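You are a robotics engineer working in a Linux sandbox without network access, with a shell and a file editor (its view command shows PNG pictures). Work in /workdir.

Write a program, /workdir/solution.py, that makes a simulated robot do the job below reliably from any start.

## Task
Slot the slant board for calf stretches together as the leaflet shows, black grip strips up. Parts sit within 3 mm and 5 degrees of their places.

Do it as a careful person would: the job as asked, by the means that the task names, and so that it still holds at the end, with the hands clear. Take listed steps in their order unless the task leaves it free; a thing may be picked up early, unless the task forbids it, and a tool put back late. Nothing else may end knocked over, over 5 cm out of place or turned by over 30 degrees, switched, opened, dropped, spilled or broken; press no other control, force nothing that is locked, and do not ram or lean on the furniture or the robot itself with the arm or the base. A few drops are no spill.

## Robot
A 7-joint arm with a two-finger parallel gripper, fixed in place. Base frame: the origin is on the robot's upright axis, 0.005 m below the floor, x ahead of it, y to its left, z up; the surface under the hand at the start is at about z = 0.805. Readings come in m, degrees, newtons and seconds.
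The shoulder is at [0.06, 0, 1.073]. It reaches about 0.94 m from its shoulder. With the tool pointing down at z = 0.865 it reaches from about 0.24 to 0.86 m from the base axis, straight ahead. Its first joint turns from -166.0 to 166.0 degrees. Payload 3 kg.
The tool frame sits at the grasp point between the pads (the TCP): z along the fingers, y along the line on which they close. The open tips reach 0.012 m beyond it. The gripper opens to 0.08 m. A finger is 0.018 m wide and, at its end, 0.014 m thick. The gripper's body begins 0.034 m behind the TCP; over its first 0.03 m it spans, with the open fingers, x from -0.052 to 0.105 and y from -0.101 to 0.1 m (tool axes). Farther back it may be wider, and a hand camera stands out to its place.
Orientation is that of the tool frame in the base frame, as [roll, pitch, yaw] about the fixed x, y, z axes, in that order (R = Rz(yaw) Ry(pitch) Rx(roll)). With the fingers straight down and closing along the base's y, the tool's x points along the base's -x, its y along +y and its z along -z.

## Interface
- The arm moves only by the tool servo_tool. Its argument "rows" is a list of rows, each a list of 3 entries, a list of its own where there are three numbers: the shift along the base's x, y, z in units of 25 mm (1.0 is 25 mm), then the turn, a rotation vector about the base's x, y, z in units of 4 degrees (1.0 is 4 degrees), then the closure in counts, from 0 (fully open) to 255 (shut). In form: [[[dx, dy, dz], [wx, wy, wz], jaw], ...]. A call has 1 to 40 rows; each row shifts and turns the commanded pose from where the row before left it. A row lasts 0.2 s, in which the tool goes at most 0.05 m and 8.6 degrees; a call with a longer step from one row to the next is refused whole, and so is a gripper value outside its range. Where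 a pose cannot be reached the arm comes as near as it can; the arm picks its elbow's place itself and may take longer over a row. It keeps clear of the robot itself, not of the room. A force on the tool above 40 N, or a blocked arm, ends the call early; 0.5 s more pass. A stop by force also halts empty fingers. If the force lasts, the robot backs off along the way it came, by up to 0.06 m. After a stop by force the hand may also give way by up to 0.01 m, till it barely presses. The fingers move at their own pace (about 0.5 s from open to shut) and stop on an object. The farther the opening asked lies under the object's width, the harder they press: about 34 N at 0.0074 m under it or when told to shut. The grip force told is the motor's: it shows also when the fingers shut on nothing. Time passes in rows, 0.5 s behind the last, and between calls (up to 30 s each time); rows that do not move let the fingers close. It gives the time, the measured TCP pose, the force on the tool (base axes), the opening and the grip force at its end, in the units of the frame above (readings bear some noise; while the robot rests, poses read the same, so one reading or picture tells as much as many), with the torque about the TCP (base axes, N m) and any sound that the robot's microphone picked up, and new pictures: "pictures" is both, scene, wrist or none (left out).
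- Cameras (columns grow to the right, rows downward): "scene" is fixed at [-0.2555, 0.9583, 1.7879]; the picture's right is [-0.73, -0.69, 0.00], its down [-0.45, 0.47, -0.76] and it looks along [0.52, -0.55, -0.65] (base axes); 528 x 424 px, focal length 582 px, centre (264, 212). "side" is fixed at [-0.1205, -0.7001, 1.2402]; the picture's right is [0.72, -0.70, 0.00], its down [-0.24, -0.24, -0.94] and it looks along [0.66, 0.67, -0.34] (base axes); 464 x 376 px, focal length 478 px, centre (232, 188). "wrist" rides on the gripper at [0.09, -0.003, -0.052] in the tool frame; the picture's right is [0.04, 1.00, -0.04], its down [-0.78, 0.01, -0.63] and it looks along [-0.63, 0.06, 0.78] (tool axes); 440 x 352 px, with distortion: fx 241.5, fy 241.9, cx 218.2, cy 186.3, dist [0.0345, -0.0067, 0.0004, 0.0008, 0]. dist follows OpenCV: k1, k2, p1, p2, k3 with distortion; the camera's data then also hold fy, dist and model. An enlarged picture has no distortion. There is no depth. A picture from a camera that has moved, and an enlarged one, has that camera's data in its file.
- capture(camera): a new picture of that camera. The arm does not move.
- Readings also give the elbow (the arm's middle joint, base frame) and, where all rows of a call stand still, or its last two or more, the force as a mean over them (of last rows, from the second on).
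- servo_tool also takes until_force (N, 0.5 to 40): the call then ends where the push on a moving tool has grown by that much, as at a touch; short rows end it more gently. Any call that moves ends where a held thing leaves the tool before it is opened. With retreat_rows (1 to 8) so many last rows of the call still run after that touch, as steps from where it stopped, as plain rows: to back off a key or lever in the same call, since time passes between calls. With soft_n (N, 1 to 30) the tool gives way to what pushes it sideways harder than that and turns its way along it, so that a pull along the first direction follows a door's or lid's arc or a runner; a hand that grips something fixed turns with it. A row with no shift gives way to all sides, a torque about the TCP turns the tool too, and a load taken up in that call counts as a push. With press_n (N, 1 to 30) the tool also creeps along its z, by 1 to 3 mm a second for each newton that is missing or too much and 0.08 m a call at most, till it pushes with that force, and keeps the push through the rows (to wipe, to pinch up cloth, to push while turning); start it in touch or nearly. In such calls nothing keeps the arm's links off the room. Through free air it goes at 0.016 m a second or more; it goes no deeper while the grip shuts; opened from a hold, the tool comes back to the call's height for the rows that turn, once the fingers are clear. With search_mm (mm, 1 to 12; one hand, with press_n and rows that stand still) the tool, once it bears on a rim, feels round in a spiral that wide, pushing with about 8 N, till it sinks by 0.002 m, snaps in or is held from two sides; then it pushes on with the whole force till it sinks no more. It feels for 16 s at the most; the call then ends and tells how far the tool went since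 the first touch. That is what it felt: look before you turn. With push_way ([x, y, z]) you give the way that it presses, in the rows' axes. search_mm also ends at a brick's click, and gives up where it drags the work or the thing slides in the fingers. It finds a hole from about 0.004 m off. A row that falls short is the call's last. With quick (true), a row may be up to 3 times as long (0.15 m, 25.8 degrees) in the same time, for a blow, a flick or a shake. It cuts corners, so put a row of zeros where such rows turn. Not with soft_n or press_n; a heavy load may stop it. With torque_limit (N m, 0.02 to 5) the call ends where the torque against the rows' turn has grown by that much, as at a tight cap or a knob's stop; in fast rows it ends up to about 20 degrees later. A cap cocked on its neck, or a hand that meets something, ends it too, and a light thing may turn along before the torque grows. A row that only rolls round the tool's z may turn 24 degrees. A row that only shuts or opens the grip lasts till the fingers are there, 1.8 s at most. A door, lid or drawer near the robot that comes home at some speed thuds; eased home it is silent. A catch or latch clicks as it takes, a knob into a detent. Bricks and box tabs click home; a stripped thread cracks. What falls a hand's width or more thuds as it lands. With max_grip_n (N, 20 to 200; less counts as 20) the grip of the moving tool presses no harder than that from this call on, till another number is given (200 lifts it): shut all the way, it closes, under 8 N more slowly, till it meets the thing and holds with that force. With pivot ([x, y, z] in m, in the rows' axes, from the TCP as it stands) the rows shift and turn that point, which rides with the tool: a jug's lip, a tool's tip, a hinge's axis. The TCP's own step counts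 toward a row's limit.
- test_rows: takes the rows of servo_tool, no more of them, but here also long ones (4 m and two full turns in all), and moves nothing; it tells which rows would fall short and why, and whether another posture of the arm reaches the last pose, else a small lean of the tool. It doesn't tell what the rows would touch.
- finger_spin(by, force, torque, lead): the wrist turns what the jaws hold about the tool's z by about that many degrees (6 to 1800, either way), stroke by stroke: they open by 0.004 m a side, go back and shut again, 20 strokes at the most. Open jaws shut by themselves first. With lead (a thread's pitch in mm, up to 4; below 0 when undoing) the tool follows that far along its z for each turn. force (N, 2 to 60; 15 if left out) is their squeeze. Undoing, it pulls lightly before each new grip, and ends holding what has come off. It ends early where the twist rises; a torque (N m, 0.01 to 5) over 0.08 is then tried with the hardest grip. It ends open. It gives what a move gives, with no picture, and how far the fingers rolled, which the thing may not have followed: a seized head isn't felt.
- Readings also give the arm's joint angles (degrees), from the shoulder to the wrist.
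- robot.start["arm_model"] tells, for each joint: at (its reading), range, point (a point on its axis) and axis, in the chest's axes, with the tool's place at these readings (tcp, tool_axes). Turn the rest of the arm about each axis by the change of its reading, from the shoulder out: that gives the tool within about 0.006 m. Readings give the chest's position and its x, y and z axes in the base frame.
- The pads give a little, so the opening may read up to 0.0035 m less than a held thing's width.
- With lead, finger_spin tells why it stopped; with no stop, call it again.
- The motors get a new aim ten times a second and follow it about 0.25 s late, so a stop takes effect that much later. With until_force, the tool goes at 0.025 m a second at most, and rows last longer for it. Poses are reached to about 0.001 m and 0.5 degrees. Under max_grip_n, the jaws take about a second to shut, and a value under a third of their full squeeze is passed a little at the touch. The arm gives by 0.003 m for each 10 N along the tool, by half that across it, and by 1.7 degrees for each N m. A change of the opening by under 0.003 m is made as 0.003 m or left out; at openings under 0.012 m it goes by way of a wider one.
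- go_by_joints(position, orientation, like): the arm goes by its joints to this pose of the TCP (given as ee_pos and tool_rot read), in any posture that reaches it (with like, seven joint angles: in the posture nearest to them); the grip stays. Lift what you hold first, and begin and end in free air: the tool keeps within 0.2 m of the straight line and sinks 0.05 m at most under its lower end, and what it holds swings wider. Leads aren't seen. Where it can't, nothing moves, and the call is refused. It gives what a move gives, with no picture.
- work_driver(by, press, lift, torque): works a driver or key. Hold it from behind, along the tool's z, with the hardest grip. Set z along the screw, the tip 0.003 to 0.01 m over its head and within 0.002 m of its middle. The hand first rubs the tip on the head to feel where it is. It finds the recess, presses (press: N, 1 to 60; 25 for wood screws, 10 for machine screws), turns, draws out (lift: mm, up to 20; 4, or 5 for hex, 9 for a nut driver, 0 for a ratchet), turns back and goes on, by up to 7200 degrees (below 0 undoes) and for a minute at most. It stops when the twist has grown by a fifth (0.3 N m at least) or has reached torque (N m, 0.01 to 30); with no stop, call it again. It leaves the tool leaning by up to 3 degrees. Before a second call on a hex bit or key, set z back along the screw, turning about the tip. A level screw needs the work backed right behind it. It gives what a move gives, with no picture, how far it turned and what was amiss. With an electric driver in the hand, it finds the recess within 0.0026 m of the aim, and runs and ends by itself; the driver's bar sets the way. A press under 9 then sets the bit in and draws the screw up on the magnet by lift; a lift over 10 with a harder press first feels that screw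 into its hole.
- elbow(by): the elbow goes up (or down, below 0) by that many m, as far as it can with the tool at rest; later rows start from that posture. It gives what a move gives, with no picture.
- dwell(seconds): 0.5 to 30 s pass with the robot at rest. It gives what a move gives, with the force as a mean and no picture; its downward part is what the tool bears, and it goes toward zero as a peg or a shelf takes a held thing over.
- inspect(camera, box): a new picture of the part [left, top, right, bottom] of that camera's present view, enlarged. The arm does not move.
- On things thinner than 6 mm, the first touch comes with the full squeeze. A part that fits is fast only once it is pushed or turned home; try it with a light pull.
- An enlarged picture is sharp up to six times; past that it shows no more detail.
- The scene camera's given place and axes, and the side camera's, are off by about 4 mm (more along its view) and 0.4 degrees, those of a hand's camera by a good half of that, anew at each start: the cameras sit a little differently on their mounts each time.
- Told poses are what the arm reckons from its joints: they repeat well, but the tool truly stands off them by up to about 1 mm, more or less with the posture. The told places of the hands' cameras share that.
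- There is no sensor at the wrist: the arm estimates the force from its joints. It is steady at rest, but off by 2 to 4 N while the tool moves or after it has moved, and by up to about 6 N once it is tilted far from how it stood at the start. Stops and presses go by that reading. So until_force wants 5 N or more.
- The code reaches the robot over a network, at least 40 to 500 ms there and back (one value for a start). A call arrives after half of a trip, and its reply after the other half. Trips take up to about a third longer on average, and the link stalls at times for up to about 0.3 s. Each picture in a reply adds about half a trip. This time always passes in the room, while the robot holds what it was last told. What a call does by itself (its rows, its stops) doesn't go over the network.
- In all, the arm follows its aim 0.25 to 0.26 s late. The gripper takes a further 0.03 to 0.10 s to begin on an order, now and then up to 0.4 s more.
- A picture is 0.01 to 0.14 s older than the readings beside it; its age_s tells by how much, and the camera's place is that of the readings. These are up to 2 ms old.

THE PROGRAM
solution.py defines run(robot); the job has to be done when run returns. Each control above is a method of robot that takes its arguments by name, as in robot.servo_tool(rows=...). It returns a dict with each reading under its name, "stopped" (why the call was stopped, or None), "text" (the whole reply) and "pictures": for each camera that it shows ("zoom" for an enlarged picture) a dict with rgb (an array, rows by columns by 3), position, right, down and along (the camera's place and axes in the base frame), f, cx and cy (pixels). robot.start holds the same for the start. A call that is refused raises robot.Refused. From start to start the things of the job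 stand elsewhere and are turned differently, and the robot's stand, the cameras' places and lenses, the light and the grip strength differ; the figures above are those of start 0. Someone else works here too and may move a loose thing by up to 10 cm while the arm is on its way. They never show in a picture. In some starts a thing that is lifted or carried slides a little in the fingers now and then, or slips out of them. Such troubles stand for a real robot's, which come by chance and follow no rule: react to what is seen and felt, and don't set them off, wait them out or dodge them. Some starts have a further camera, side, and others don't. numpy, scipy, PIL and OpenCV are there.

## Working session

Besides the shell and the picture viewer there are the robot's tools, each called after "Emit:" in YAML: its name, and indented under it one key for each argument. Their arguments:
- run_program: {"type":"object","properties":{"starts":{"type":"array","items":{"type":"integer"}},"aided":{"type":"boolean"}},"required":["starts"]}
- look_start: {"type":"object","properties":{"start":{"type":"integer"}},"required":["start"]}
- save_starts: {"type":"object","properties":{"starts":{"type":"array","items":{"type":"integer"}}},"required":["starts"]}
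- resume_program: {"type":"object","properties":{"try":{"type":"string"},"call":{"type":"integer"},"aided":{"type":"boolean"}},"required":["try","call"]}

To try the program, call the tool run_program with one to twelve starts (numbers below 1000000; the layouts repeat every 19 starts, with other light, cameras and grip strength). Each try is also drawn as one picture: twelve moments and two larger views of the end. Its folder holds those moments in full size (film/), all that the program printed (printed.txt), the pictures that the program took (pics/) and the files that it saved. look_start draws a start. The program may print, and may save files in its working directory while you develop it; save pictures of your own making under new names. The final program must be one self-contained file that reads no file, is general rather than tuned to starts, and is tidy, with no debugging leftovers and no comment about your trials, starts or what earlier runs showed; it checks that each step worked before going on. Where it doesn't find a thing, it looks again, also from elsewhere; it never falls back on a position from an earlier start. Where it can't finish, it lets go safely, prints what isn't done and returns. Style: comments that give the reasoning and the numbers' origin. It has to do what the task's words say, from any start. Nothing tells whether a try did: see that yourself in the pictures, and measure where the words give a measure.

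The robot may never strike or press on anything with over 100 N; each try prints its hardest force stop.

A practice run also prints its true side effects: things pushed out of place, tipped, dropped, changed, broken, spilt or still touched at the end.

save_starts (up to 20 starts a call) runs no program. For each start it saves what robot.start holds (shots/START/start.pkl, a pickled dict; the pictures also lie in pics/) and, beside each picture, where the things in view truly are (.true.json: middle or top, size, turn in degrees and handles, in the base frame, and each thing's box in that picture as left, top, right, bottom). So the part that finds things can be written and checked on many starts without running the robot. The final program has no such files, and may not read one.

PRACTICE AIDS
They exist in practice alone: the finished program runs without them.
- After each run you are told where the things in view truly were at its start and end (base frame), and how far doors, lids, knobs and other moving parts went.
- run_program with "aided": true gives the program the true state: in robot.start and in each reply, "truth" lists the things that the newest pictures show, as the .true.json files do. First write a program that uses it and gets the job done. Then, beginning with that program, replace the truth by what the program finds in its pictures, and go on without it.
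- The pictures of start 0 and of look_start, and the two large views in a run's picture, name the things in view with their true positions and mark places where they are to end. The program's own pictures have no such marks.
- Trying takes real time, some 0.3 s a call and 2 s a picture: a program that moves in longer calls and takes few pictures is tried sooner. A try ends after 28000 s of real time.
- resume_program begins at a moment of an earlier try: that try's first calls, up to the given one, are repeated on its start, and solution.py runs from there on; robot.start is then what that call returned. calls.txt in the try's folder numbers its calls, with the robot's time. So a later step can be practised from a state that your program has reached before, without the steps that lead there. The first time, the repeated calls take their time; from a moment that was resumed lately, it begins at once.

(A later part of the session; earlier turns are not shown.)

```bash
cd /workdir && cat build.sh && wc -l src/*.py dev/*.py && cat src/10_geom.py src/20_parts.py
```

```text
#!/bin/bash
cd /workdir; cat src/*.py dev/hooks.py > solution.py; python3 -m py_compile solution.py
   71 src/10_geom.py
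  254 src/20_parts.py
  330 src/30_vision.py
   86 src/35_find.py
  173 src/40_arm.py
   64 src/45_plan.py
  325 src/50_job.py
   36 dev/colstat.py
    8 dev/common.py
  112 dev/geofit.py
   41 dev/hooks.py
   23 dev/ortho0.py
   15 dev/replay.py
   10 dev/show.py
   10 dev/t2.py
    9 dev/t3.py
    9 dev/t4.py
   21 dev/tfind.py
   44 dev/x1.py
 1641 total
import itertools

import cv2
import numpy as np
from scipy.spatial import ConvexHull
from scipy.spatial.transform import Rotation

# --------------------------------------------------------------------------------------
# Poses: 4 x 4 matrices. The whole program reckons in millimetres and degrees.
# --------------------------------------------------------------------------------------

X, Y, Z = np.eye(3)
inv = np.linalg.inv
norm = np.linalg.norm


def pose(axes=np.eye(3), place=(0, 0, 0)):
    result = np.eye(4)
    result[:3, :3], result[:3, 3] = axes, place
    return result


def shift(x=0.0, y=0.0, z=0.0):
    return pose(place=(x, y, z))


def turn(vector):
    """Rotation by a rotation vector."""
    return pose(cv2.Rodrigues(np.radians(np.asarray(vector, float)))[0])


def twist(six):
    """Pose from a shift and a rotation vector."""
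    return shift(*six[:3]) @ turn(six[3:])


def untwist(frame):
    return np.r_[frame[:3, 3], Rotation.from_matrix(frame[:3, :3]).as_rotvec(degrees=True)]


def carry(frame, points):
    """Points given in a frame, in that frame's parent."""
    return np.asarray(points, float) @ frame[:3, :3].T + frame[:3, 3]


def unit(vectors):
    return vectors / np.maximum(norm(vectors, axis=-1, keepdims=True), 1e-9)


def dot(a, b):
    return (a * b).sum(-1)


def bearing(vector):
    return np.degrees(np.arctan2(vector[1], vector[0]))


def wrap(angle):
    return (angle + 180) % 360 - 180


def apart(a, b):
    """Distance and angle between two poses."""
    six = untwist(inv(a) @ b)
    return norm(six[:3]), norm(six[3:])


def lean(frame):
    """Angle between a frame's z and the upright."""
    return np.degrees(np.arccos(np.clip(frame[2, 2], -1, 1)))


# --------------------------------------------------------------------------------------
# The kit. Sizes are nominal (measured in calibrated pictures); all parts share one scale,
# which is measured on the plate. In a part's frame x is its length, y the way that the
# jaws close on it, and z up.
# --------------------------------------------------------------------------------------

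PLATE = (145.0, 85.0, 20.0)     # half length, half width, thickness
BOARD = 6.0                     # half thickness of ribs and wedges
CUT = 6.5                       # half width of every slot and notch
TAB = 14.0                      # depth of a rib's tab
GAUGE = 55.0                    # notches and holes lie this far from a part's middle
BEVEL = 0.4                     # radius of the parts' edges
# Rib: place of its slot on the plate, half length of the tab, height, depth of notches.
RIBS = {"tall rib": (85.0, 36.0, 83.0, 42.5), "low rib": (-50.0, 22.0, 44.0, 23.0)}
WEDGE_HALF, WEDGE_LOW, SLOPE = 130.0, 33.7, 20.0
WEDGE_NOTCHES = ((-50.0, 23.0), (85.0, 43.0))       # place and height
PEGS = (16.0, 56.0, 106.0, 156.0, 206.0, 256.0)     # along the slope, from its low end
PEG_RADIUS, PEG_LENGTH, HOLE_RADIUS = 3.95, 12.0, 4.7
BARS = {"heel bar": (80.0, 13.0, 34.0), "slat": (80.0, 18.0, 16.0)}   # like PLATE
STRIP = (44.0, 11.0)            # half length and half width of a slat's grip strip
FELT = 8.0                      # thickness of the felt boards that parts are laid out on


def on_slope(along):
    """Frame on a wedge's sloping edge: x uphill, z along the pegs."""
    return shift(-WEDGE_HALF, 0, WEDGE_LOW) @ turn(-SLOPE * Y) @ shift(along)


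def slope_height(x):
    return WEDGE_LOW + (x + WEDGE_HALF) * np.tan(np.radians(SLOPE))


def rectangle(u0, u1, v0, v1):
    return [(u0, v0), (u1, v0), (u1, v1), (u0, v1)]


def box(xs, ys, zs):
    return np.array(list(itertools.product(xs, ys, zs)), float)


def hull(corners):
    """Planes (outward normal, offset) that bound a convex solid."""
    return np.unique(ConvexHull(corners).equations.round(6), axis=0)


def hidden(points, eye, solids, skin=0.35):
    """Which points have one of the convex solids between them and the eye.

    The solids are shrunk by a skin, so that they don't hide their own near side."""
    result = np.zeros(len(points), bool)
    for planes in solids:
        outside = points @ planes[:, :3].T + planes[:, 3] + skin
        rate = (eye - points) @ planes[:, :3].T
        rate[abs(rate) < 1e-9] = 1e-9
        crossing = -outside / rate
        enter = np.where(rate < 0, crossing, 0).max(1).clip(0)
        result |= enter < np.where(rate > 0, crossing, 1).min(1).clip(max=1)
    return result


def depth_in(points, solids):
    """How deep each point lies in the solids (below 0: at least that far outside)."""
    return np.max([-(points @ p[:, :3].T + p[:, 3]).max(-1) for p in solids], axis=0)


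# Kinds of edge. Any straight line in the room passes for a lengthwise edge; a part is told
# by its short and round ones. Creases (between two faces that both show) may be faint.
LONG, SHORT, ROUND, CREASE = range(4)
WALNUT, PALE, TEAL, BLACK = range(4)


class Shape:
    """What a camera can see of a part: points on its edges and on its coloured faces."""

    SPACING = 2.5

    def __init__(self):
        # An edge point is a row: place, tangent, the normals of its two faces, the way to
        # its darker side if that is known, the signed radius if it is a peg's outline, and
        # its kind.
        self.edges = np.zeros((0, 17))
        self.patches = np.zeros((0, 6))     # place and normal
        self.colours = np.zeros(0, int)
        self.solids = []
        self.corners = np.zeros((0, 3))

    def line(self, start, end, face_a, face_b, dark=0 * Z, radius=0.0):
        start, end = np.array(start, float), np.array(end, float)
        length = norm(end - start)
        # Corners blur into the next edge, so the points keep 1.5 mm from them.
        along = np.linspace(1.5, length - 1.5, max(int(length / self.SPACING), 3))
        kind = ROUND if radius else LONG if abs(end - start)[0] > 30 else SHORT
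        rest = np.r_[unit(end - start), face_a, face_b, dark, radius, kind]
        points = start + along[:, None] * unit(end - start)
        self.edges = np.r_[self.edges, np.c_[points, np.tile(rest, (len(along), 1))]]

    def outline(self, profile, half):
        """Edges of a board cut to an anticlockwise profile in x and z."""
        points = np.array([(x, 0, z) for x, z in profile], float)
        ends = np.roll(points, -1, axis=0)
        normals = np.cross(unit(ends - points), -Y)
        for i, (point, end) in enumerate(zip(points, ends)):
            self.line(point - half * Y, point + half * Y, normals[i], normals[i - 1])
            for side in (-Y, Y):
                self.line(point + half * side, end + half * side, normals[i], side)

    def block(self, profile, half):
        corners = np.array([(x, y, z) for x, z in profile for y in (-half, half)], float)
        self.solids.append(hull(corners))
        self.corners = np.r_[self.corners, corners]

    def dark_rectangle(self, x, half_x, half_y):
        corners = [(u, v, 0) for u, v in rectangle(x - half_x, x + half_x, -half_y, half_y)]
        for start, end in zip(corners, corners[1:] + corners[:1]):
            self.line(start, end, Z, Z, np.cross(Z, unit(np.subtract(end, start))))

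    def hole(self, x, z, face):
        angles = np.arange(20) * np.pi / 10
        out = np.c_[np.cos(angles), np.sin(angles), 0 * angles]
        rim = np.c_[(x, 0, z) + HOLE_RADIUS * out, np.cross(Z, out),
                    np.tile(np.r_[face, face], (20, 1)), -out,
                    np.tile([0, ROUND], (20, 1))]
        self.edges = np.r_[self.edges, rim]

    def paint(self, colour, normal, points):
        rows = np.c_[points, np.tile(normal, (len(points), 1))]
        self.patches = np.r_[self.patches, rows]
        self.colours = np.r_[self.colours, [colour] * len(points)]

    def edges_from(self, eye):
        """The edge points that show from the eye, their tangents, dark sides and kinds."""
        points, tangents, face_a, face_b, dark, radius, kind = np.split(
            self.edges, (3, 6, 9, 12, 15, 16), axis=1)
        sight = unit(eye - points)
        across = unit(np.cross(tangents, sight))
        facing_a, facing_b, ridge = dot(face_a, sight), dot(face_b, sight), face_a + face_b
        rim = facing_a * facing_b < 0
        crease = ~rim & (dot(face_a, face_b) < 0.9)
        outward = across * np.sign(dot(across, ridge))[:, None]
        points = points + across * radius
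        # A crease next to a face seen edge-on can't be told from that face's outline.
        shows = rim | (radius[:, 0] != 0) | (np.minimum(facing_a, facing_b) > 0.22)
        shows &= abs(dot(tangents, sight)) < 0.93
        shows[shows] = ~hidden(points[shows], eye, self.solids)
        points = points + BEVEL * (rim[:, None] * (outward - ridge)
                                   - 0.3 * crease[:, None] * ridge)
        kind = np.where(crease, CREASE, kind[:, 0])
        return points[shows], tangents[shows], dark[shows], kind[shows]


def plate_shape():
    """Origin in the middle of the top; x leads away from the teal stripe."""
    length, width, thickness = PLATE
    shape = Shape()
    shape.outline(rectangle(-length, length, -thickness, 0), width)
    shape.block(rectangle(-length, length, -thickness, 0), width)
    # Its foot melts into its shadow; of the long top edges every third point is enough.
    shape.edges = shape.edges[shape.edges[:, 2] > -thickness][::3]
    for x, tab, _, _ in RIBS.values():
        shape.dark_rectangle(x, CUT, tab + 0.5)
    shape.line((-134.3, -width, 0), (-134.3, width, 0), Z, Z)
    shape.paint(TEAL, Z, box([-139.5], np.linspace(-75, 75, 12), [0]))
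    shape.paint(WALNUT, Z, box([-120, -80, -20, 45, 110, 135], [-75, 0, 75], [0]))
    return shape


def rib_shape(name):
    """Origin in the middle of the shoulders, which come to rest on the plate."""
    _, tab, top, depth = RIBS[name]
    end, inner, outer, floor = 77.0, GAUGE - CUT, GAUGE + CUT, top - depth
    half = [(tab, -TAB), (tab, 0), (end, 0), (end, top), (outer, top), (outer, floor),
            (inner, floor), (inner, top)]
    shape = Shape()
    shape.outline(half + [(-x, z) for x, z in half[::-1]], BOARD)
    for limits in ((-end, end, 0, floor), (-inner, inner, 0, top), (outer, end, 0, top),
                   (-end, -outer, 0, top), (-tab, tab, -TAB, floor)):
        shape.block(rectangle(*limits), BOARD)
    xs = [-70, -40, -20, 0, 20, 40, 70]
    shape.paint(WALNUT, Z, box(xs, [0], [top]))
    for side in (-1, 1):
        shape.paint(WALNUT, side * Y, box(xs, [side * BOARD], [10, top - 8]))
    return shape


def wedge_shape():
    """Origin in the middle of the foot; x leads to the high end."""
    end = WEDGE_HALF
    (low_x, low_z), (high_x, high_z) = WEDGE_NOTCHES
    profile = [(-end, 0)]
    for x, z in WEDGE_NOTCHES:
        profile += [(x - CUT, 0), (x - CUT, z), (x + CUT, z), (x + CUT, 0)]
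    shape = Shape()
    shape.outline(profile + [(end, 0), (end, slope_height(end)), (-end, WEDGE_LOW)], BOARD)
    for x0, x1, z in ((-end, low_x - CUT, 0), (low_x + CUT, high_x - CUT, 0),
                      (high_x + CUT, end, 0), (-end, 0, low_z), (0, end, high_z)):
        shape.block([(x0, z), (x1, z), (x1, slope_height(x1)), (x0, slope_height(x0))], BOARD)
    for along in PEGS:
        # The last 2 mm of a peg are tapered.
        foot, neck, tip = carry(on_slope(along), box([0], [0], [0, 10, PEG_LENGTH]))
        shape.corners = np.r_[shape.corners, [tip]]
        for side in (-1, 1):
            shape.line(foot, neck, 0 * Z, 0 * Z, radius=side * PEG_RADIUS)
    xs = np.array([-120, -95, -70, -25, 5, 35, 60, 105, 122])
    shape.paint(PALE, on_slope(0)[:3, 2], np.c_[xs, 0 * xs, slope_height(xs)])
    for side in (-1, 1):
        for zs in (0 * xs + 10, slope_height(xs) - 10):
            shape.paint(PALE, side * Y, np.c_[xs, 0 * xs + side * BOARD, zs])
    return shape


def bar_shape(name):
    """Origin in the middle of the top."""
    length, width, height = BARS[name]
    shape = Shape()
    shape.outline(rectangle(-length, length, -height, 0), width)
    shape.block(rectangle(-length, length, -height, 0), width)
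    for x in (-GAUGE, GAUGE):
        shape.hole(x, 0, Z)
        shape.hole(x, -height, -Z)
    colour = PALE if name == "slat" else TEAL
    xs, ys = [-72, -40, -20, 0, 20, 40, 72], [-width / 2, width / 2]
    if name == "slat":
        shape.dark_rectangle(0, *STRIP)
        shape.paint(BLACK, Z, box([-36, -18, 0, 18, 36], [-5, 5], [0]))
        shape.paint(PALE, Z, box([-72, -64, 64, 72], ys, [0]))
        shape.paint(PALE, Z, box([-30, 0, 30], [-14.5, 14.5], [0]))
    else:
        shape.paint(colour, Z, box(xs, ys, [0]))
    shape.paint(colour, -Z, box(xs, ys, [-height]))
    for side in (-1, 1):
        shape.paint(colour, side * Y, box(xs, [side * width], [-height / 2]))
    return shape


SHAPES = {"plate": plate_shape(), "wedge": wedge_shape(),
          **{name: rib_shape(name) for name in RIBS},
          **{name: bar_shape(name) for name in BARS}}

# The hand, in the tool's frame. A finger is 14.5 thick over its last 18 mm, then it flares.
TIP, FINGER, FINGER_HALF_WIDTH, FULLY_OPEN = 12.0, 14.5, 9.0, 80.0


def hand_blocks(opening):
    """Corners of the convex blocks that make up fingers, body and wrist."""
    blocks = [box([-32, 32], [-102, 102], [-105, -34]), box([-48, 48], [-48, 48], [-260, -105])]
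    for side in (-1, 1):
        pad, xs = opening / 2, [-FINGER_HALF_WIDTH, FINGER_HALF_WIDTH]
        tip_ys = [side * pad, side * (pad + FINGER)]
        blocks.append(box(xs, tip_ys, [TIP - 19, TIP]))
        blocks.append(np.r_[box(xs, tip_ys, [TIP - 19]),
                            box([-11, 11], [side * (pad + 10), side * (pad + 27)], [-36, -24])])
    return blocks
```

```bash
cd /workdir && cat src/30_vision.py src/35_find.py
```

```text
# --------------------------------------------------------------------------------------
# Seeing: a coarse search by edges and colours, then a fit of the model's edges.
# --------------------------------------------------------------------------------------

class Part:
    """A part of the kit. Its pose is in the base frame or, while held, in the tool's."""

    def __init__(self, name, frame, scale, held=False):
        self.name, self.pose, self.scale, self.held = name, frame, scale, held
        self.shape = SHAPES[name]
        self.score = 0.0

    def at(self, frame, held=False):
        return Part(self.name, frame, self.scale, held)

    def stretched(self, tool=None):
        """The pose with the scale in it: from nominal sizes to the base frame."""
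        frame = tool @ self.pose if self.held else self.pose
        return frame @ np.diag([self.scale] * 3 + [1])

    def solids(self, tool=None):
        back = inv(self.stretched(tool)) * self.scale
        return [planes @ back for planes in self.shape.solids]

    def corners(self, tool=None):
        return carry(self.stretched(tool), self.shape.corners)

    def middle(self):
        corners = self.shape.corners
        return carry(self.stretched(), (corners.min(0) + corners.max(0)) / 2)


def ramp(values, zero, one):
    return np.clip((values - zero) / (one - zero), 0, 1)


def thinned(rows, count):
    return rows[np.linspace(0, len(rows) - 1, count).round().astype(int)]


def sample(image, pixels, how=cv2.INTER_LINEAR):
    """The image at an array of (column, row), of any shape."""
    flat = pixels.reshape(len(pixels), -1, 2).astype(np.float32)
    values = cv2.remap(image, flat, None, how, borderMode=cv2.BORDER_REPLICATE)
    return values.reshape(pixels.shape[:-1] + image.shape[2:])


class Camera:
    """What is learnt about a camera: how it sits off its told pose, and its mean grey."""

    def __init__(self):
        self.error = np.eye(4)
        self.grey = 128.0


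def camera_pose(picture):
    axes = np.c_[picture["right"], picture["down"], picture["along"]]
    return pose(Rotation.from_matrix(axes).as_matrix(), 1000 * np.array(picture["position"]))


class View:
    """An enlarged (so undistorted) picture, with the hand's state when it was taken."""

    DIRECTIONS = 8
    # Brightness and two colour differences. Colour counts more, as shadows have none.
    OPPONENT = np.array([[1 / 3, 1 / 3, 1 / 3], [0.9, -0.9, 0], [0.4, 0.4, -0.8]], np.float32)

    def __init__(self, picture, camera, tool, opening):
        self.camera, self.tool = camera, tool
        self.told = camera_pose(picture)
        self.focal = picture["f"]
        self.centre = np.array([picture["cx"], picture["cy"]]) - 0.5
        self.rgb = cv2.GaussianBlur(np.asarray(picture["rgb"], np.float32), (0, 0), 0.6)
        self.size = np.array(self.rgb.shape[1::-1])
        self.hand = [hull(carry(tool, block)) for block in hand_blocks(opening)]
        self.plans = {}

    @property
    def pose(self):
        return self.told @ self.camera.error

    @property
    def eye(self):
        return self.pose[:3, 3]

    def project(self, points):
        local = carry(inv(self.pose), points)
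        return local[..., :2] / np.maximum(local[..., 2:], 1) * self.focal + self.centre

    def frames(self, pixels, margin=3):
        return ((pixels > margin) & (pixels < self.size - 1 - margin)).all(-1)

    def shows(self, points, others=()):
        """Which points are in the picture, behind neither the hand nor the other parts."""
        result = self.frames(self.project(points))
        result[result] = ~hidden(points[result], self.eye, self.hand, skin=-2.5)
        solids = [planes for other in others for planes in other.solids(self.tool)]
        result[result] = ~hidden(points[result], self.eye, solids, skin=-0.3)
        return result

    def edge_points(self, part, others=()):
        """Shape.edges_from for this picture; the points are still in the part's frame."""
        frame = part.stretched(self.tool)
        rows = part.shape.edges_from(carry(inv(frame), self.eye))
        shows = self.shows(carry(frame, rows[0]), [o for o in others if o is not part])
        return [row[shows] for row in rows]

    def colours(self, rgb):
        """How well pixels go with each of the kit's four colours, from 0 to 1.

        The bounds are wide, for the light, the camera and the wood all vary."""
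        red, green, blue = np.moveaxis(np.log(rgb + 8), -1, 0)
        bright = (red + green + blue) / 3 - np.log(self.camera.grey)
        walnut = ramp(red - green, 0.06, 0.16) * ramp(bright, 0.1, -0.2)
        pale = ramp(bright, -0.6, -0.25) * ramp(red - blue, 0.05, 0.25)
        teal = ramp(green - red, 0.05, 0.25) * ramp(abs(green - blue), 0.45, 0.25)
        black = ramp(bright, -0.05, -0.35) * ramp(abs(red - blue), 0.7, 0.45)
        return np.array([walnut * ramp(red - blue, 0.25, 0.42), pale, teal, black])

    def plan(self, height, cell):
        """The picture redrawn as a ground plan on a level plane, as maps of how near an
        edge of each direction is, followed by the four colour maps.

        Returns the maps and the place of their first cell."""
        key = round(height), cell
        if key not in self.plans:
            eye = self.eye
            corners = box([0, self.size[0]], [0, self.size[1]], [self.focal])
            rays = (corners - np.r_[self.centre, 0]) @ self.pose[:3, :3].T
            spread = rays[:, :2] / np.maximum(-rays[:, 2:], 1) * (eye[2] - height)
            middle = spread.mean(0) if abs(spread).max() < 1500 else 0 * spread[0]
            spread = np.clip(spread, middle - 650, middle + 650) + eye[:2]
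            origin, end = spread.min(0) - 2 * cell, spread.max(0) + 2 * cell
            xs, ys = np.meshgrid(*map(np.arange, origin, end, (cell, cell)), indexing="ij")
            pixels = self.project(np.dstack([xs, ys, 0 * xs + height]))
            rgb = sample(self.rgb, pixels)
            tone = np.log(rgb + 15) @ self.OPPONENT.T
            by_x = cv2.Sobel(tone, -1, 0, 1, scale=0.25)
            by_y = cv2.Sobel(tone, -1, 1, 0, scale=0.25)
            cosine, sine = dot(by_x, by_x) - dot(by_y, by_y), 2 * dot(by_x, by_y)
            power = np.hypot(cosine, sine)
            # Wood grain gives steps of up to 10 %, which count half.
            strength, normal = power / (power + 0.1 ** 2), np.arctan2(sine, cosine) / 2
            inside = self.frames(pixels)
            maps = []
            for angle in np.arange(self.DIRECTIONS) * np.pi / self.DIRECTIONS:
                edge = (strength * np.sin(normal - angle) ** 8 * inside).astype(np.float32)
                maps.append(cv2.GaussianBlur(cv2.dilate(edge, np.ones((3, 3))), (0, 0), 0.8))
            self.plans[key] = (255 * np.r_[maps, self.colours(rgb) * inside]).astype(np.uint8), origin
        return self.plans[key]


def facing_patches(part, view):
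    """The part's colour patches that face the camera, in the base frame."""
    frame = part.stretched(view.tool)
    points, normals = np.split(part.shape.patches, 2, axis=1)
    facing = dot(normals, unit(carry(inv(frame), view.eye) - points)) > 0.3
    return carry(frame, points[facing]), part.shape.colours[facing]


def sweep(view, part, table, radius, step, turns, count, others=()):
    """The best of the poses that come of sliding and turning the part where it rests."""
    cell = max(step / 2, 1.0)
    maps, origin = view.plan(table, cell)
    eye, middle = view.eye, part.middle()
    moves = np.arange(-radius, radius + step / 2, step)
    frames = [shift(*middle) @ turn(angle * Z) @ shift(*-middle) @ part.pose for angle in turns]

    def look_up(points, layers):
        gain = (eye[2] - table) / (eye[2] - points[:, 2:])
        rows, columns = (
            np.clip(np.rint((eye[k] + (points[:, k:k + 1] + moves - eye[k]) * gain - origin[k])
                            / cell), 0, maps.shape[k + 1] - 1).astype(np.int32) for k in (0, 1))
        rows = (rows + layers[:, None].astype(np.int32) * maps.shape[1]) * maps.shape[2]
        return maps.ravel().take(rows[:, :, None] + columns[:, None, :])

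    scores = np.zeros((len(frames), len(moves), len(moves)), np.float32)
    for score, frame in zip(scores, frames):
        turned = part.at(frame)
        stretched = turned.stretched()
        points, tangents, _, kinds = part.shape.edges_from(carry(inv(stretched), eye))
        if LONG not in kinds or SHORT not in kinds:
            continue
        some = np.concatenate([thinned(np.flatnonzero(kinds == kind), 36) for kind in (LONG, SHORT)])
        points, tangents = carry(stretched, points[some]), tangents[some] @ frame[:3, :3].T
        flat = tangents[:, :2] + (points - eye)[:, :2] * tangents[:, 2:] / (eye[2] - points[:, 2:])
        layers = np.rint(bearing(flat.T) / 180 * View.DIRECTIONS) % View.DIRECTIONS
        near = look_up(points, layers).reshape((2, -1) + score.shape)
        score += np.sqrt((near.mean(1, np.float32) / 255).prod(0))
        patches, colours = facing_patches(turned, view)
        agree = look_up(patches, View.DIRECTIONS + colours)
        for colour in set(colours):
            score *= agree[colours == colour].mean(0, np.float32) / 255
    spots = box(middle[0] + moves, middle[1] + moves, [part.corners()[:, 2].min() + 7])
    for other in others:
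        scores *= (depth_in(spots, other.solids()) < -3).reshape(len(moves), -1)
    found = []
    for _ in range(count):
        k, i, j = np.unravel_index(scores.argmax(), scores.shape)
        found.append(part.at(shift(moves[i], moves[j]) @ frames[k]))
        found[-1].score = scores[k, i, j]
        scores[np.ix_(abs(wrap(np.array(turns) - turns[k])) < 25,
                      abs(moves - moves[i]) < 21, abs(moves - moves[j]) < 21)] = 0
    return found


class Match:
    """Edges of the picture that lie within `reach` pixels of a part's edge points."""

    def __init__(self, view, part, others, reach_mm, least_reach=2.0):
        self.view, self.part = view, part
        points, tangents, dark, self.kinds = view.edge_points(part, others)
        self.points = points
        if not len(points):
            return
        frame = part.stretched(view.tool)
        places = carry(frame, points)
        pixels = view.project(places)
        along = unit(view.project(carry(frame, points + 0.1 * tangents)) - pixels)
        self.normals = normals = along[:, ::-1] * (1, -1)
        darker = np.sign(dot(view.project(carry(frame, points + 0.1 * dark)) - pixels, normals))
        self.per_mm = view.focal / norm(places - view.eye, axis=1)
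        reach = np.clip(reach_mm * self.per_mm, least_reach, 40)[:, None]
        self.reach = reach[:, 0]
        steps = np.arange(-np.ceil(reach.max()) - 1, np.ceil(reach.max()) + 1.1, 0.5)
        # Three parallel cuts across each edge point, averaged against the grain.
        cuts = (pixels[:, None, None] + steps[:, None, None] * normals[:, None, None]
                + np.array([[-1.5], [0], [1.5]]) * along[:, None, None])
        profile = sample(view.rgb, cuts, cv2.INTER_CUBIC).mean(2) @ View.OPPONENT.T
        change = profile[:, 2:] - profile[:, :-2]
        size = norm(change, axis=2)
        before, here, after = size[:, :-2], size[:, 1:-1], size[:, 2:]
        contrast = here / (profile[:, 2:-2, 0] + 40)
        peak = (here >= before) & (here > after) & (abs(steps[2:-2]) <= reach)
        peak &= change[:, 1:-1, 0] * darker[:, None] <= 0
        merit = peak * contrast ** 0.7 * np.exp(-(steps[2:-2] / reach) ** 2)
        best = np.arange(len(points)), merit.argmax(1)
        curve = np.minimum(before[best] - 2 * here[best] + after[best], -1e-6)
        self.offsets = steps[2:-2][best[1]] + np.clip(
            0.25 * (before[best] - after[best]) / curve, -0.5, 0.5)
        self.pixels = pixels + self.offsets[:, None] * normals
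        # Below 1 % a pixel an edge is lost in the camera's grain.
        self.weights = peak[best] * ramp(contrast[best], 0.008, 0.05)

    def errors(self):
        """Distances to the matched edges in pixels, and how they change with the part's
        pose, the camera's pose and the scale."""
        view, part = self.view, self.part
        to_camera = inv(view.pose) @ part.stretched(view.tool)
        local = carry(to_camera, self.points)
        ratio = local[:, :2] / local[:, 2:]
        errors = dot(ratio * view.focal + view.centre - self.pixels, self.normals)
        slope = np.c_[self.normals, -dot(ratio, self.normals)] * view.focal / local[:, 2:]
        own = slope @ to_camera[:3, :3] / part.scale
        by_part = np.c_[own, np.radians(np.cross(self.points * part.scale, own))]
        by_camera = -np.c_[slope, np.radians(np.cross(local, slope))]
        return errors, by_part, by_camera, dot(own, self.points)


def fit(parts, views, slack, others=(), reaches=(4, 2.5, 1.5, 1, 0.6), camera_slack=None,
        scale_slack=1e-6):
    """Move the parts until their edges lie on those in the pictures.

    slack says how far each part may be from its pose, along and about its own axes. With
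    camera_slack, the camera of the last view is corrected too; with scale_slack, the scale."""
    count, camera = len(parts), views[-1].camera
    firsts = [part.pose for part in parts]
    first_error, first_scale = camera.error, parts[0].scale
    stiffness = 1 / np.r_[np.broadcast_to(slack, (count, 6)).ravel(),
                          camera_slack or [1e-4] * 6, scale_slack] ** 2
    everything = list(parts) + [other for other in others if other not in parts]
    for reach in reaches:
        matches = [(k, Match(view, part, everything, reach))
                   for k, part in enumerate(parts) for view in views]
        for _ in range(4):
            gone = [untwist(inv(first) @ part.pose) for first, part in zip(firsts, parts)]
            gone += [untwist(inv(first_error) @ camera.error), [parts[0].scale - first_scale]]
            curvature, gradient = np.diag(stiffness), stiffness * np.concatenate(gone)
            for k, match in matches:
                if len(match.points):
                    errors, by_part, by_camera, by_scale = match.errors()
                    slopes = np.c_[by_part, by_camera * (match.view.camera is camera), by_scale]
                    # Cauchy weights: a point that has caught a foreign edge counts little.
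                    weights = match.weights / (1 + (4 * errors / match.reach) ** 2)
                    columns = np.r_[6 * k:6 * k + 6, 6 * count:6 * count + 7]
                    curvature[np.ix_(columns, columns)] += slopes.T * weights @ slopes
                    gradient[columns] += slopes.T @ (weights * errors)
            step = -np.linalg.solve(curvature, gradient)
            for k, part in enumerate(parts):
                part.pose = part.pose @ twist(step[6 * k:6 * k + 6])
                part.scale += step[-1]
            if camera_slack:
                camera.error = camera.error @ twist(step[-7:-1])


def judge(part, views, others=(), within=0.5):
    """How well the pictures bear out the part's pose, from 0 to 1: by the shares of each
    kind of edge point that have an edge `within` so many mm (or a pixel), and the shares
    of each colour's patches that have their colour."""
    hits, agree = {}, {}
    for view in views:
        match = Match(view, part, others, 4 * within, least_reach=3.5)
        if len(match.points):
            near = abs(match.offsets) < np.maximum(within * match.per_mm, 0.8)
            for kind, hit in zip(match.kinds, near * ramp(match.weights, 0, 0.5)):
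                hits.setdefault(kind, []).append(hit)
        patches, colours = facing_patches(part, view)
        shows = view.shows(patches, [other for other in others if other is not part])
        if shows.any():
            likeness = view.colours(sample(view.rgb, view.project(patches[shows])))
            for k, colour in enumerate(colours[shows]):
                agree.setdefault(colour, []).append(likeness[colour, k])
    # A handful of points could match anything, so each kind starts with a few misses.
    kinds = [kind for kind in (LONG, SHORT, ROUND) if len(hits.get(kind, ())) > 5]
    if len(kinds) < 2:
        return 0.0
    edges = np.prod([sum(hits[kind]) / (len(hits[kind]) + 3) for kind in kinds])
    return edges ** (1 / len(kinds)) * np.prod([np.mean(v) for v in agree.values()])


def clash(part, others):
    """Whether the part takes up the same room as one of the others."""
    for other in others:
        for a, b in ((part, other), (other, part)):
            points, normals = np.split(a.shape.patches, 2, axis=1)
            if (depth_in(carry(a.stretched(), points - 4 * normals), b.solids()) > -2).mean() > 0.1:
                return True
    return False


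# Scores of judge(): true parts get 0.6 to 0.95, look-alikes in the room about half of that.
SURE, LIKELY = 0.65, 0.45


def resting(name, scale, height, place, roll=0.0):
    """A part at rest on a level surface, upright or rolled about its length."""
    part = Part(name, turn(roll * X), scale)
    middle, foot = part.middle(), part.corners()[:, 2].min()
    return part.at(shift(place[0] - middle[0], place[1] - middle[1], height - foot) @ part.pose)


def rest_slack(part):
    """Slack for fit(): what lies may lean on a felt board's edge, what stands is upright."""
    stands = part.name not in BARS and lean(part.pose) < 30
    return [10, 10, 8, 0.3, 0.3, 5] if stands else [8, 8, 8, 5, 5, 5]


def candidates(view, name, scale, table, place, radius, rolls, others):
    """Rough poses for a part of that name within `radius` of a place."""
    # All but the plate and the wedges look the same after half a turn.
    turns = np.arange(0, 360, 3.0) if name in ("plate", "wedge") else np.arange(0, 180, 4.0)
    height = table if name == "plate" else table + 0.75 * FELT
    return [found for roll in rolls for found in
            sweep(view, resting(name, scale, height, place, roll), table, radius, 5, turns, 3,
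                  others)]


def sharpen(rough, view, views, table, others):
    """A rough pose from one view made exact with all views, and judged."""
    part = sweep(view, rough, table, 6, 2, np.arange(-3, 3.1), 1)[0]
    if part.name == "plate":
        fit([part], views, rest_slack(part), others, (8, 5, 3, 2, 1), scale_slack=0.05)
    else:
        fit([part], [view], np.array(rest_slack(part)) / 4, others, (2.5, 1.5))
        fit([part], views, rest_slack(part), others)
    part.score = judge(part, views, others)
    return part


def views_on(views, point):
    """The views that show the point's surroundings, the fullest and steepest first."""
    around = point + box([-120, -40, 40, 120], [-120, -40, 40, 120], [0])
    worth = {view: unit(view.eye - point)[2] * view.shows(around).mean() for view in views}
    return [view for view in sorted(worth, key=worth.get, reverse=True) if worth[view] > 0.4]


def has_colours(view, name, tile):
    """Whether the part's main colour shows anywhere on the tile."""
    spread = np.arange(-100, 101, 4)
    pixels = view.project(tile + box(spread, spread, [0]))
    return view.colours(sample(view.rgb, pixels))[SHAPES[name].colours[-1]].sum() > 40


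def work_area(height, spacing=180):
    """Middles of the tiles that cover what the arm can reach in front of the robot."""
    tiles = box(np.arange(-180, 1000, spacing), np.arange(-900, 1000, spacing), [height])
    reach = norm(tiles[:, :2] - (60, 0), axis=1)
    return tiles[(reach > 250) & (reach < 980)]


def find_parts(views, name, scale, table, wanted, known, rolls=(0,), tiles=None):
    """Up to `wanted` parts of that name besides the known ones, the surest first."""
    roughs = []
    for tile in work_area(table + 30) if tiles is None else tiles:
        for view in views_on(views, tile)[:3]:
            if has_colours(view, name, tile):
                roughs += [(rough, view) for rough in
                           candidates(view, name, scale, table, tile, 95, rolls, known)]
    roughs.sort(key=lambda pair: -pair[0].score)
    found, tried = [], 0
    for rough, view in roughs:
        sure = [part for part in found if part.score > SURE]
        if len(sure) >= wanted or tried >= 8 + 4 * wanted or rough.score < 0.15:
            break
        if not clash(rough, list(known) + sure):
            tried += 1
            near = [view] + [v for v in views_on(views, rough.middle()) if v is not view][:2]
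            part = sharpen(rough, view, near, table, list(known) + sure)
            if -20 < part.corners()[:, 2].min() - table < 30:
                found.append(part)
    chosen = []
    for part in sorted(found, key=lambda p: -p.score):
        if part.score > LIKELY and not clash(part, list(known) + chosen):
            chosen.append(part)
    return chosen[:wanted]
```

```bash
cd /workdir && cat src/40_arm.py src/45_plan.py
```

```text
# --------------------------------------------------------------------------------------
# The arm and its camera.
# --------------------------------------------------------------------------------------

class Trouble(Exception):
    """A step did not work."""


DOWN = turn(180 * Y)    # fingers down, the camera looking along +x


def tool_axes(heading, pitch=0.0):
    """The camera looks towards the heading; pitch turns it further down."""
    return turn(heading * Z) @ turn(pitch * Y) @ DOWN


def between(a, b, share):
    return a @ twist(untwist(inv(a) @ b) * share)


class Arm:
    def __init__(self, robot):
        self.robot = robot
        self.take(robot.start)
        # Rows count from the commanded pose, which the sticky joints miss by some 0.5 mm.
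        self.aim = self.pose
        self.jaw = self.counts(self.opening)
        model = robot.start["arm_model"]
        self.shoulder = 1000 * (np.array(robot.start["chest position"]) + model["point"][0])
        self.lens = robot.start["pictures"]["wrist"]
        self.mount = inv(self.pose) @ camera_pose(self.lens)
        self.camera = Camera()

    def take(self, reply):
        self.reply = reply
        self.pose = pose(Rotation.from_euler("xyz", reply["tool_rot"], degrees=True).as_matrix(),
                         1000 * np.array(reply["ee_pos"]))
        self.opening = 1000 * reply["gripper_width"]
        self.force = np.array(reply["wrist_force"])

    @staticmethod
    def counts(opening):
        return int(np.clip(round(255 * (1 - opening / FULLY_OPEN)), 0, 255))

    def send(self, frames, **options):
        """One row for each pose. Returns why the arm stopped early, or None."""
        for first in range(0, len(frames), 40):
            rows = []
            for frame in frames[first:first + 40]:
                spin = untwist(pose(frame[:3, :3] @ self.aim[:3, :3].T))[3:]
                rows.append([((frame - self.aim)[:3, 3] / 25).tolist(), (spin / 4).tolist(),
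                             self.jaw])
                self.aim = frame
            self.take(self.robot.servo_tool(rows=rows, **options))
            distance, angle = apart(self.aim, self.pose)
            if self.reply["stopped"] or "press_n" in options or distance > 6 or angle > 3:
                self.aim = self.pose
                return self.reply["stopped"] or "fell short"
        return None

    def move(self, goal, speed=150.0, **options):
        """Straight to the goal, at so many mm a second."""
        distance, angle = apart(self.aim, goal)
        count = int(max(distance / (0.2 * speed), angle / min(speed / 10, 8))) + 1
        return self.send([between(self.aim, goal, (k + 1) / count) for k in range(count)],
                         **options)

    def nudge(self, step, speed=25.0, **options):
        return self.move(shift(*step) @ self.aim, speed, **options)

    def lag(self, way):
        """How far the tool stays behind its aim. The arm is a spring: 3 mm are 10 N."""
        return (self.aim - self.pose)[:3, 3] @ way

    def set_jaws(self, opening, **options):
        self.jaw = self.counts(opening)
        self.send([self.aim] * 2, **options)

    def polar(self, frame):
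        """A tool pose as bearing from the shoulder, reach, height, turn of the hand against
        that bearing, and tilt. The wrist turns from -119 to 209 degrees in these terms."""
        out = frame[:3, 3] - self.shoulder
        tilt = np.cross(-Z, frame[:3, 2])
        tilt = unit(tilt) * np.degrees(np.arccos(np.clip(-frame[2, 2], -1, 1)))
        heading = bearing(-(turn(-tilt) @ frame)[:3, 0])
        azimuth = bearing(out)
        return np.r_[azimuth, norm(out[:2]), frame[2, 3], wrap(heading - azimuth - 45) + 45,
                     carry(turn(-azimuth * Z), tilt)]

    def from_polar(self, polar):
        azimuth, reach, height, hand = polar[:4]
        return (shift(*self.shoulder[:2]) @ turn(azimuth * Z) @ shift(reach, 0, height)
                @ turn(polar[4:]) @ tool_axes(hand))

    def spare_reach(self, frame):
        """How much farther the arm could stretch. Its last bend lies 207 mm behind the
        TCP, and the links from there to the shoulder add up to 807 mm."""
        wrist = carry(frame, -207 * Z) - self.shoulder
        along = wrist @ frame[:3, 2]
        return 719 - np.hypot(np.sqrt(wrist @ wrist - along ** 2) - 88, along)

    def drawn_in(self, frame, spare=15.0):
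        """The pose, moved towards the robot as far as it takes to be in easy reach."""
        polar = self.polar(frame)
        while self.spare_reach(self.from_polar(polar)) < spare:
            polar[1] -= 2
        return self.from_polar(polar)

    def travel(self, goal, height):
        """Round the robot to the goal, crossing over at no less than the height."""
        start, end = self.polar(self.aim), self.polar(goal)
        stations = [start]
        for polar in (start, end):
            raised = shift(z=max(height - polar[2], 0)) @ self.from_polar(polar)
            stations.append(self.polar(self.drawn_in(raised)))
        stations = np.array(stations + [end])
        # Rows of at most 42 mm and 7.5 degrees, the first and last ones shorter.
        legs = np.diff(stations, axis=0)
        lengths = norm(np.c_[np.radians(legs[:, 0]) * stations[:, 1].max(), legs[:, 1:3]], axis=1)
        angles = abs(legs[:, 0] + legs[:, 3]) + norm(legs[:, 4:], axis=1) + abs(legs[:, 0]) / 2
        marks = np.r_[0, np.cumsum(np.maximum(lengths / 42, angles / 7.5) + 1e-6)]
        steps = np.r_[0.3, 0.6, np.ones(int(marks[-1])), 0.6, 0.3]
        moments = np.cumsum(steps) / steps.sum() * marks[-1]
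        path = np.transpose([np.interp(moments, marks, column) for column in stations.T])
        stopped = self.send([self.from_polar(polar) for polar in path])
        if stopped:
            raise Trouble(f"the arm stopped on its way ({stopped})")

    def viewpoint(self, point, distance, heading, pitch):
        """A tool pose that has the point in the middle of the camera's clear field, which
        lies 28 degrees off the fingers."""
        axes = tool_axes(heading, pitch)
        ahead = self.mount[:3, 3] + carry(turn(-28 * Y), distance * Z)
        return self.leant_in(shift(*(point - carry(axes, ahead))) @ axes, point)

    def leant_in(self, frame, point, spare=20.0):
        """The pose, swung about the point towards the robot until it is in easy reach."""
        swing = turn(unit(np.cross(point - self.shoulder, Z)))
        for _ in range(45):
            if self.spare_reach(frame) < spare:
                frame = shift(*point) @ swing @ shift(*-point) @ frame
        return self.drawn_in(frame)

    def look(self, points=None):
        """A picture from the hand's camera, enlarged to frame the points."""
        size = np.array(self.lens["rgb"].shape[1::-1])
        low, high = 0 * size, size
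        if points is not None:
            local = carry(inv(self.pose @ self.mount), points)
            ratio = np.clip(local[:, :2] / np.maximum(local[:, 2:], 1), -1.3, 1.3)
            bulge = 1 + self.lens.get("dist", [0])[0] * dot(ratio, ratio)[:, None]
            pixels = ratio * bulge * self.lens["f"] + (self.lens["cx"], self.lens["cy"])
            low, high = np.clip([pixels.min(0) - 8, pixels.max(0) + 8], 0, size)
            half = size * np.clip(((high - low) / size).max(), 0.25, 1) / 2
            middle = np.clip((low + high) / 2, half, size - half)
            low, high = middle - half, middle + half
        reply = self.robot.inspect(camera="wrist", box=[int(v) for v in (*low, *high)])
        return View(reply["pictures"]["zoom"], self.camera, self.pose, self.opening)

    def settle(self, goal, points, axis, within=0.25, tries=8):
        """Nudge the tool until the points (in its frame) are where the goal has them, seen
        along the axis. The joints stick and then jump, so this takes a few goes."""
        for _ in range(tries):
            misses = carry(goal, points) - carry(self.pose, points)
            across = misses - np.outer(misses @ axis, axis)
            if norm(across, axis=1).max() < within and abs(misses @ axis).max() < 1:
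                return
            spin = untwist(pose(goal[:3, :3] @ self.pose[:3, :3].T))[3:]
            middle = carry(self.pose, points).mean(0)
            self.send([shift(*(middle + 0.6 * misses.mean(0))) @ turn(0.6 * axis * (spin @ axis))
                       @ shift(*-middle) @ self.aim])


# --------------------------------------------------------------------------------------
# Where the parts go, and how they are gripped.
# --------------------------------------------------------------------------------------

def leaflet(scale, near_side):
    """Steps 2 to 6 of the leaflet: each part's name and pose in the plate's frame.

    The tall rib goes first, because beside the low one it is in the hand's way. The slats
    go from the heel bar upwards, so the uphill finger always has room."""
    steps = [(name, shift(x) @ turn(90 * Z)) for name, (x, *_) in RIBS.items()]
    steps += [("wedge", shift(y=side * GAUGE)) for side in (near_side, -near_side)]
    for name, along in zip(["heel bar"] + ["slat"] * 5, PEGS):
        steps.append((name, on_slope(along) @ shift(z=BARS[name][2]) @ turn(90 * Z)))
    return [(name, pose(frame[:3, :3], frame[:3, 3] * scale)) for name, frame in steps]


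def twins(name, frame):
    """The poses in which a part looks and fits the same."""
    return [frame] if name == "wedge" else [frame, frame @ turn(180 * Z)]


def grip_width(part):
    return 2 * part.scale * (BARS[part.name][1] if part.name in BARS else BOARD)


def grip_base(part):
    """Frame on the part's top edge above its centre of mass, so that it hangs level."""
    if part.name == "wedge":
        frame = on_slope(160)
    else:
        frame = shift(z=RIBS[part.name][2] if part.name in RIBS else 0)
    return pose(frame[:3, :3], frame[:3, 3] * part.scale)


def hand_points(opening, camera_x):
    """Points all over the hand's underside, camera included, in the tool's frame."""
    points = [box(np.linspace(-30, 30, 5), np.linspace(-102, 102, 35), [-34, -55]),
              box(camera_x + np.linspace(-22, 22, 5), np.linspace(-22, 22, 8), [-42])]
    for out, z in ((0, TIP), (FINGER / 2, TIP), (FINGER, TIP), (FINGER, TIP - 10),
                   (FINGER, TIP - 19), (21, -16), (27, -24)):
        points.append(box([-FINGER_HALF_WIDTH, 0, FINGER_HALF_WIDTH],
                          [-opening / 2 - out, opening / 2 + out], [z]))
    return np.concatenate(points)


def entry_tilt(below, scale, depth):
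    """How a slat, gripped `depth` below its top, gets onto its pegs: the angle by which it
    leans uphill, and the height of its underside above the slope when it is let go.

    The gap to the part below is narrower than a finger (9 mm at the heel bar, 14 mm at a
    slat). Leaning lifts the downhill finger over that part while the pegs' tips are already
    in the holes. This takes the lean that gets them in deepest."""
    _, half, height = np.multiply(BARS["slat"], scale)
    _, their_half, their_height = np.multiply(BARS[below], scale)
    wall = scale * (PEGS[1] - PEGS[0] if below == "heel bar" else PEGS[2] - PEGS[1]) - their_half
    angles = np.arange(0.0, 31.0)
    cosine, sine = np.cos(np.radians(angles)), np.sin(np.radians(angles))
    out, up = half + FINGER + 1.5, height - depth       # the fingertip, opened a little
    over = their_height + 0.5 - out * sine - up * cosine
    beside = out * cosine - up * sine < wall - 0.5
    heights = np.maximum(half * sine, np.where(beside, 0, over))
    return angles[heights.argmin()], heights.min()
```

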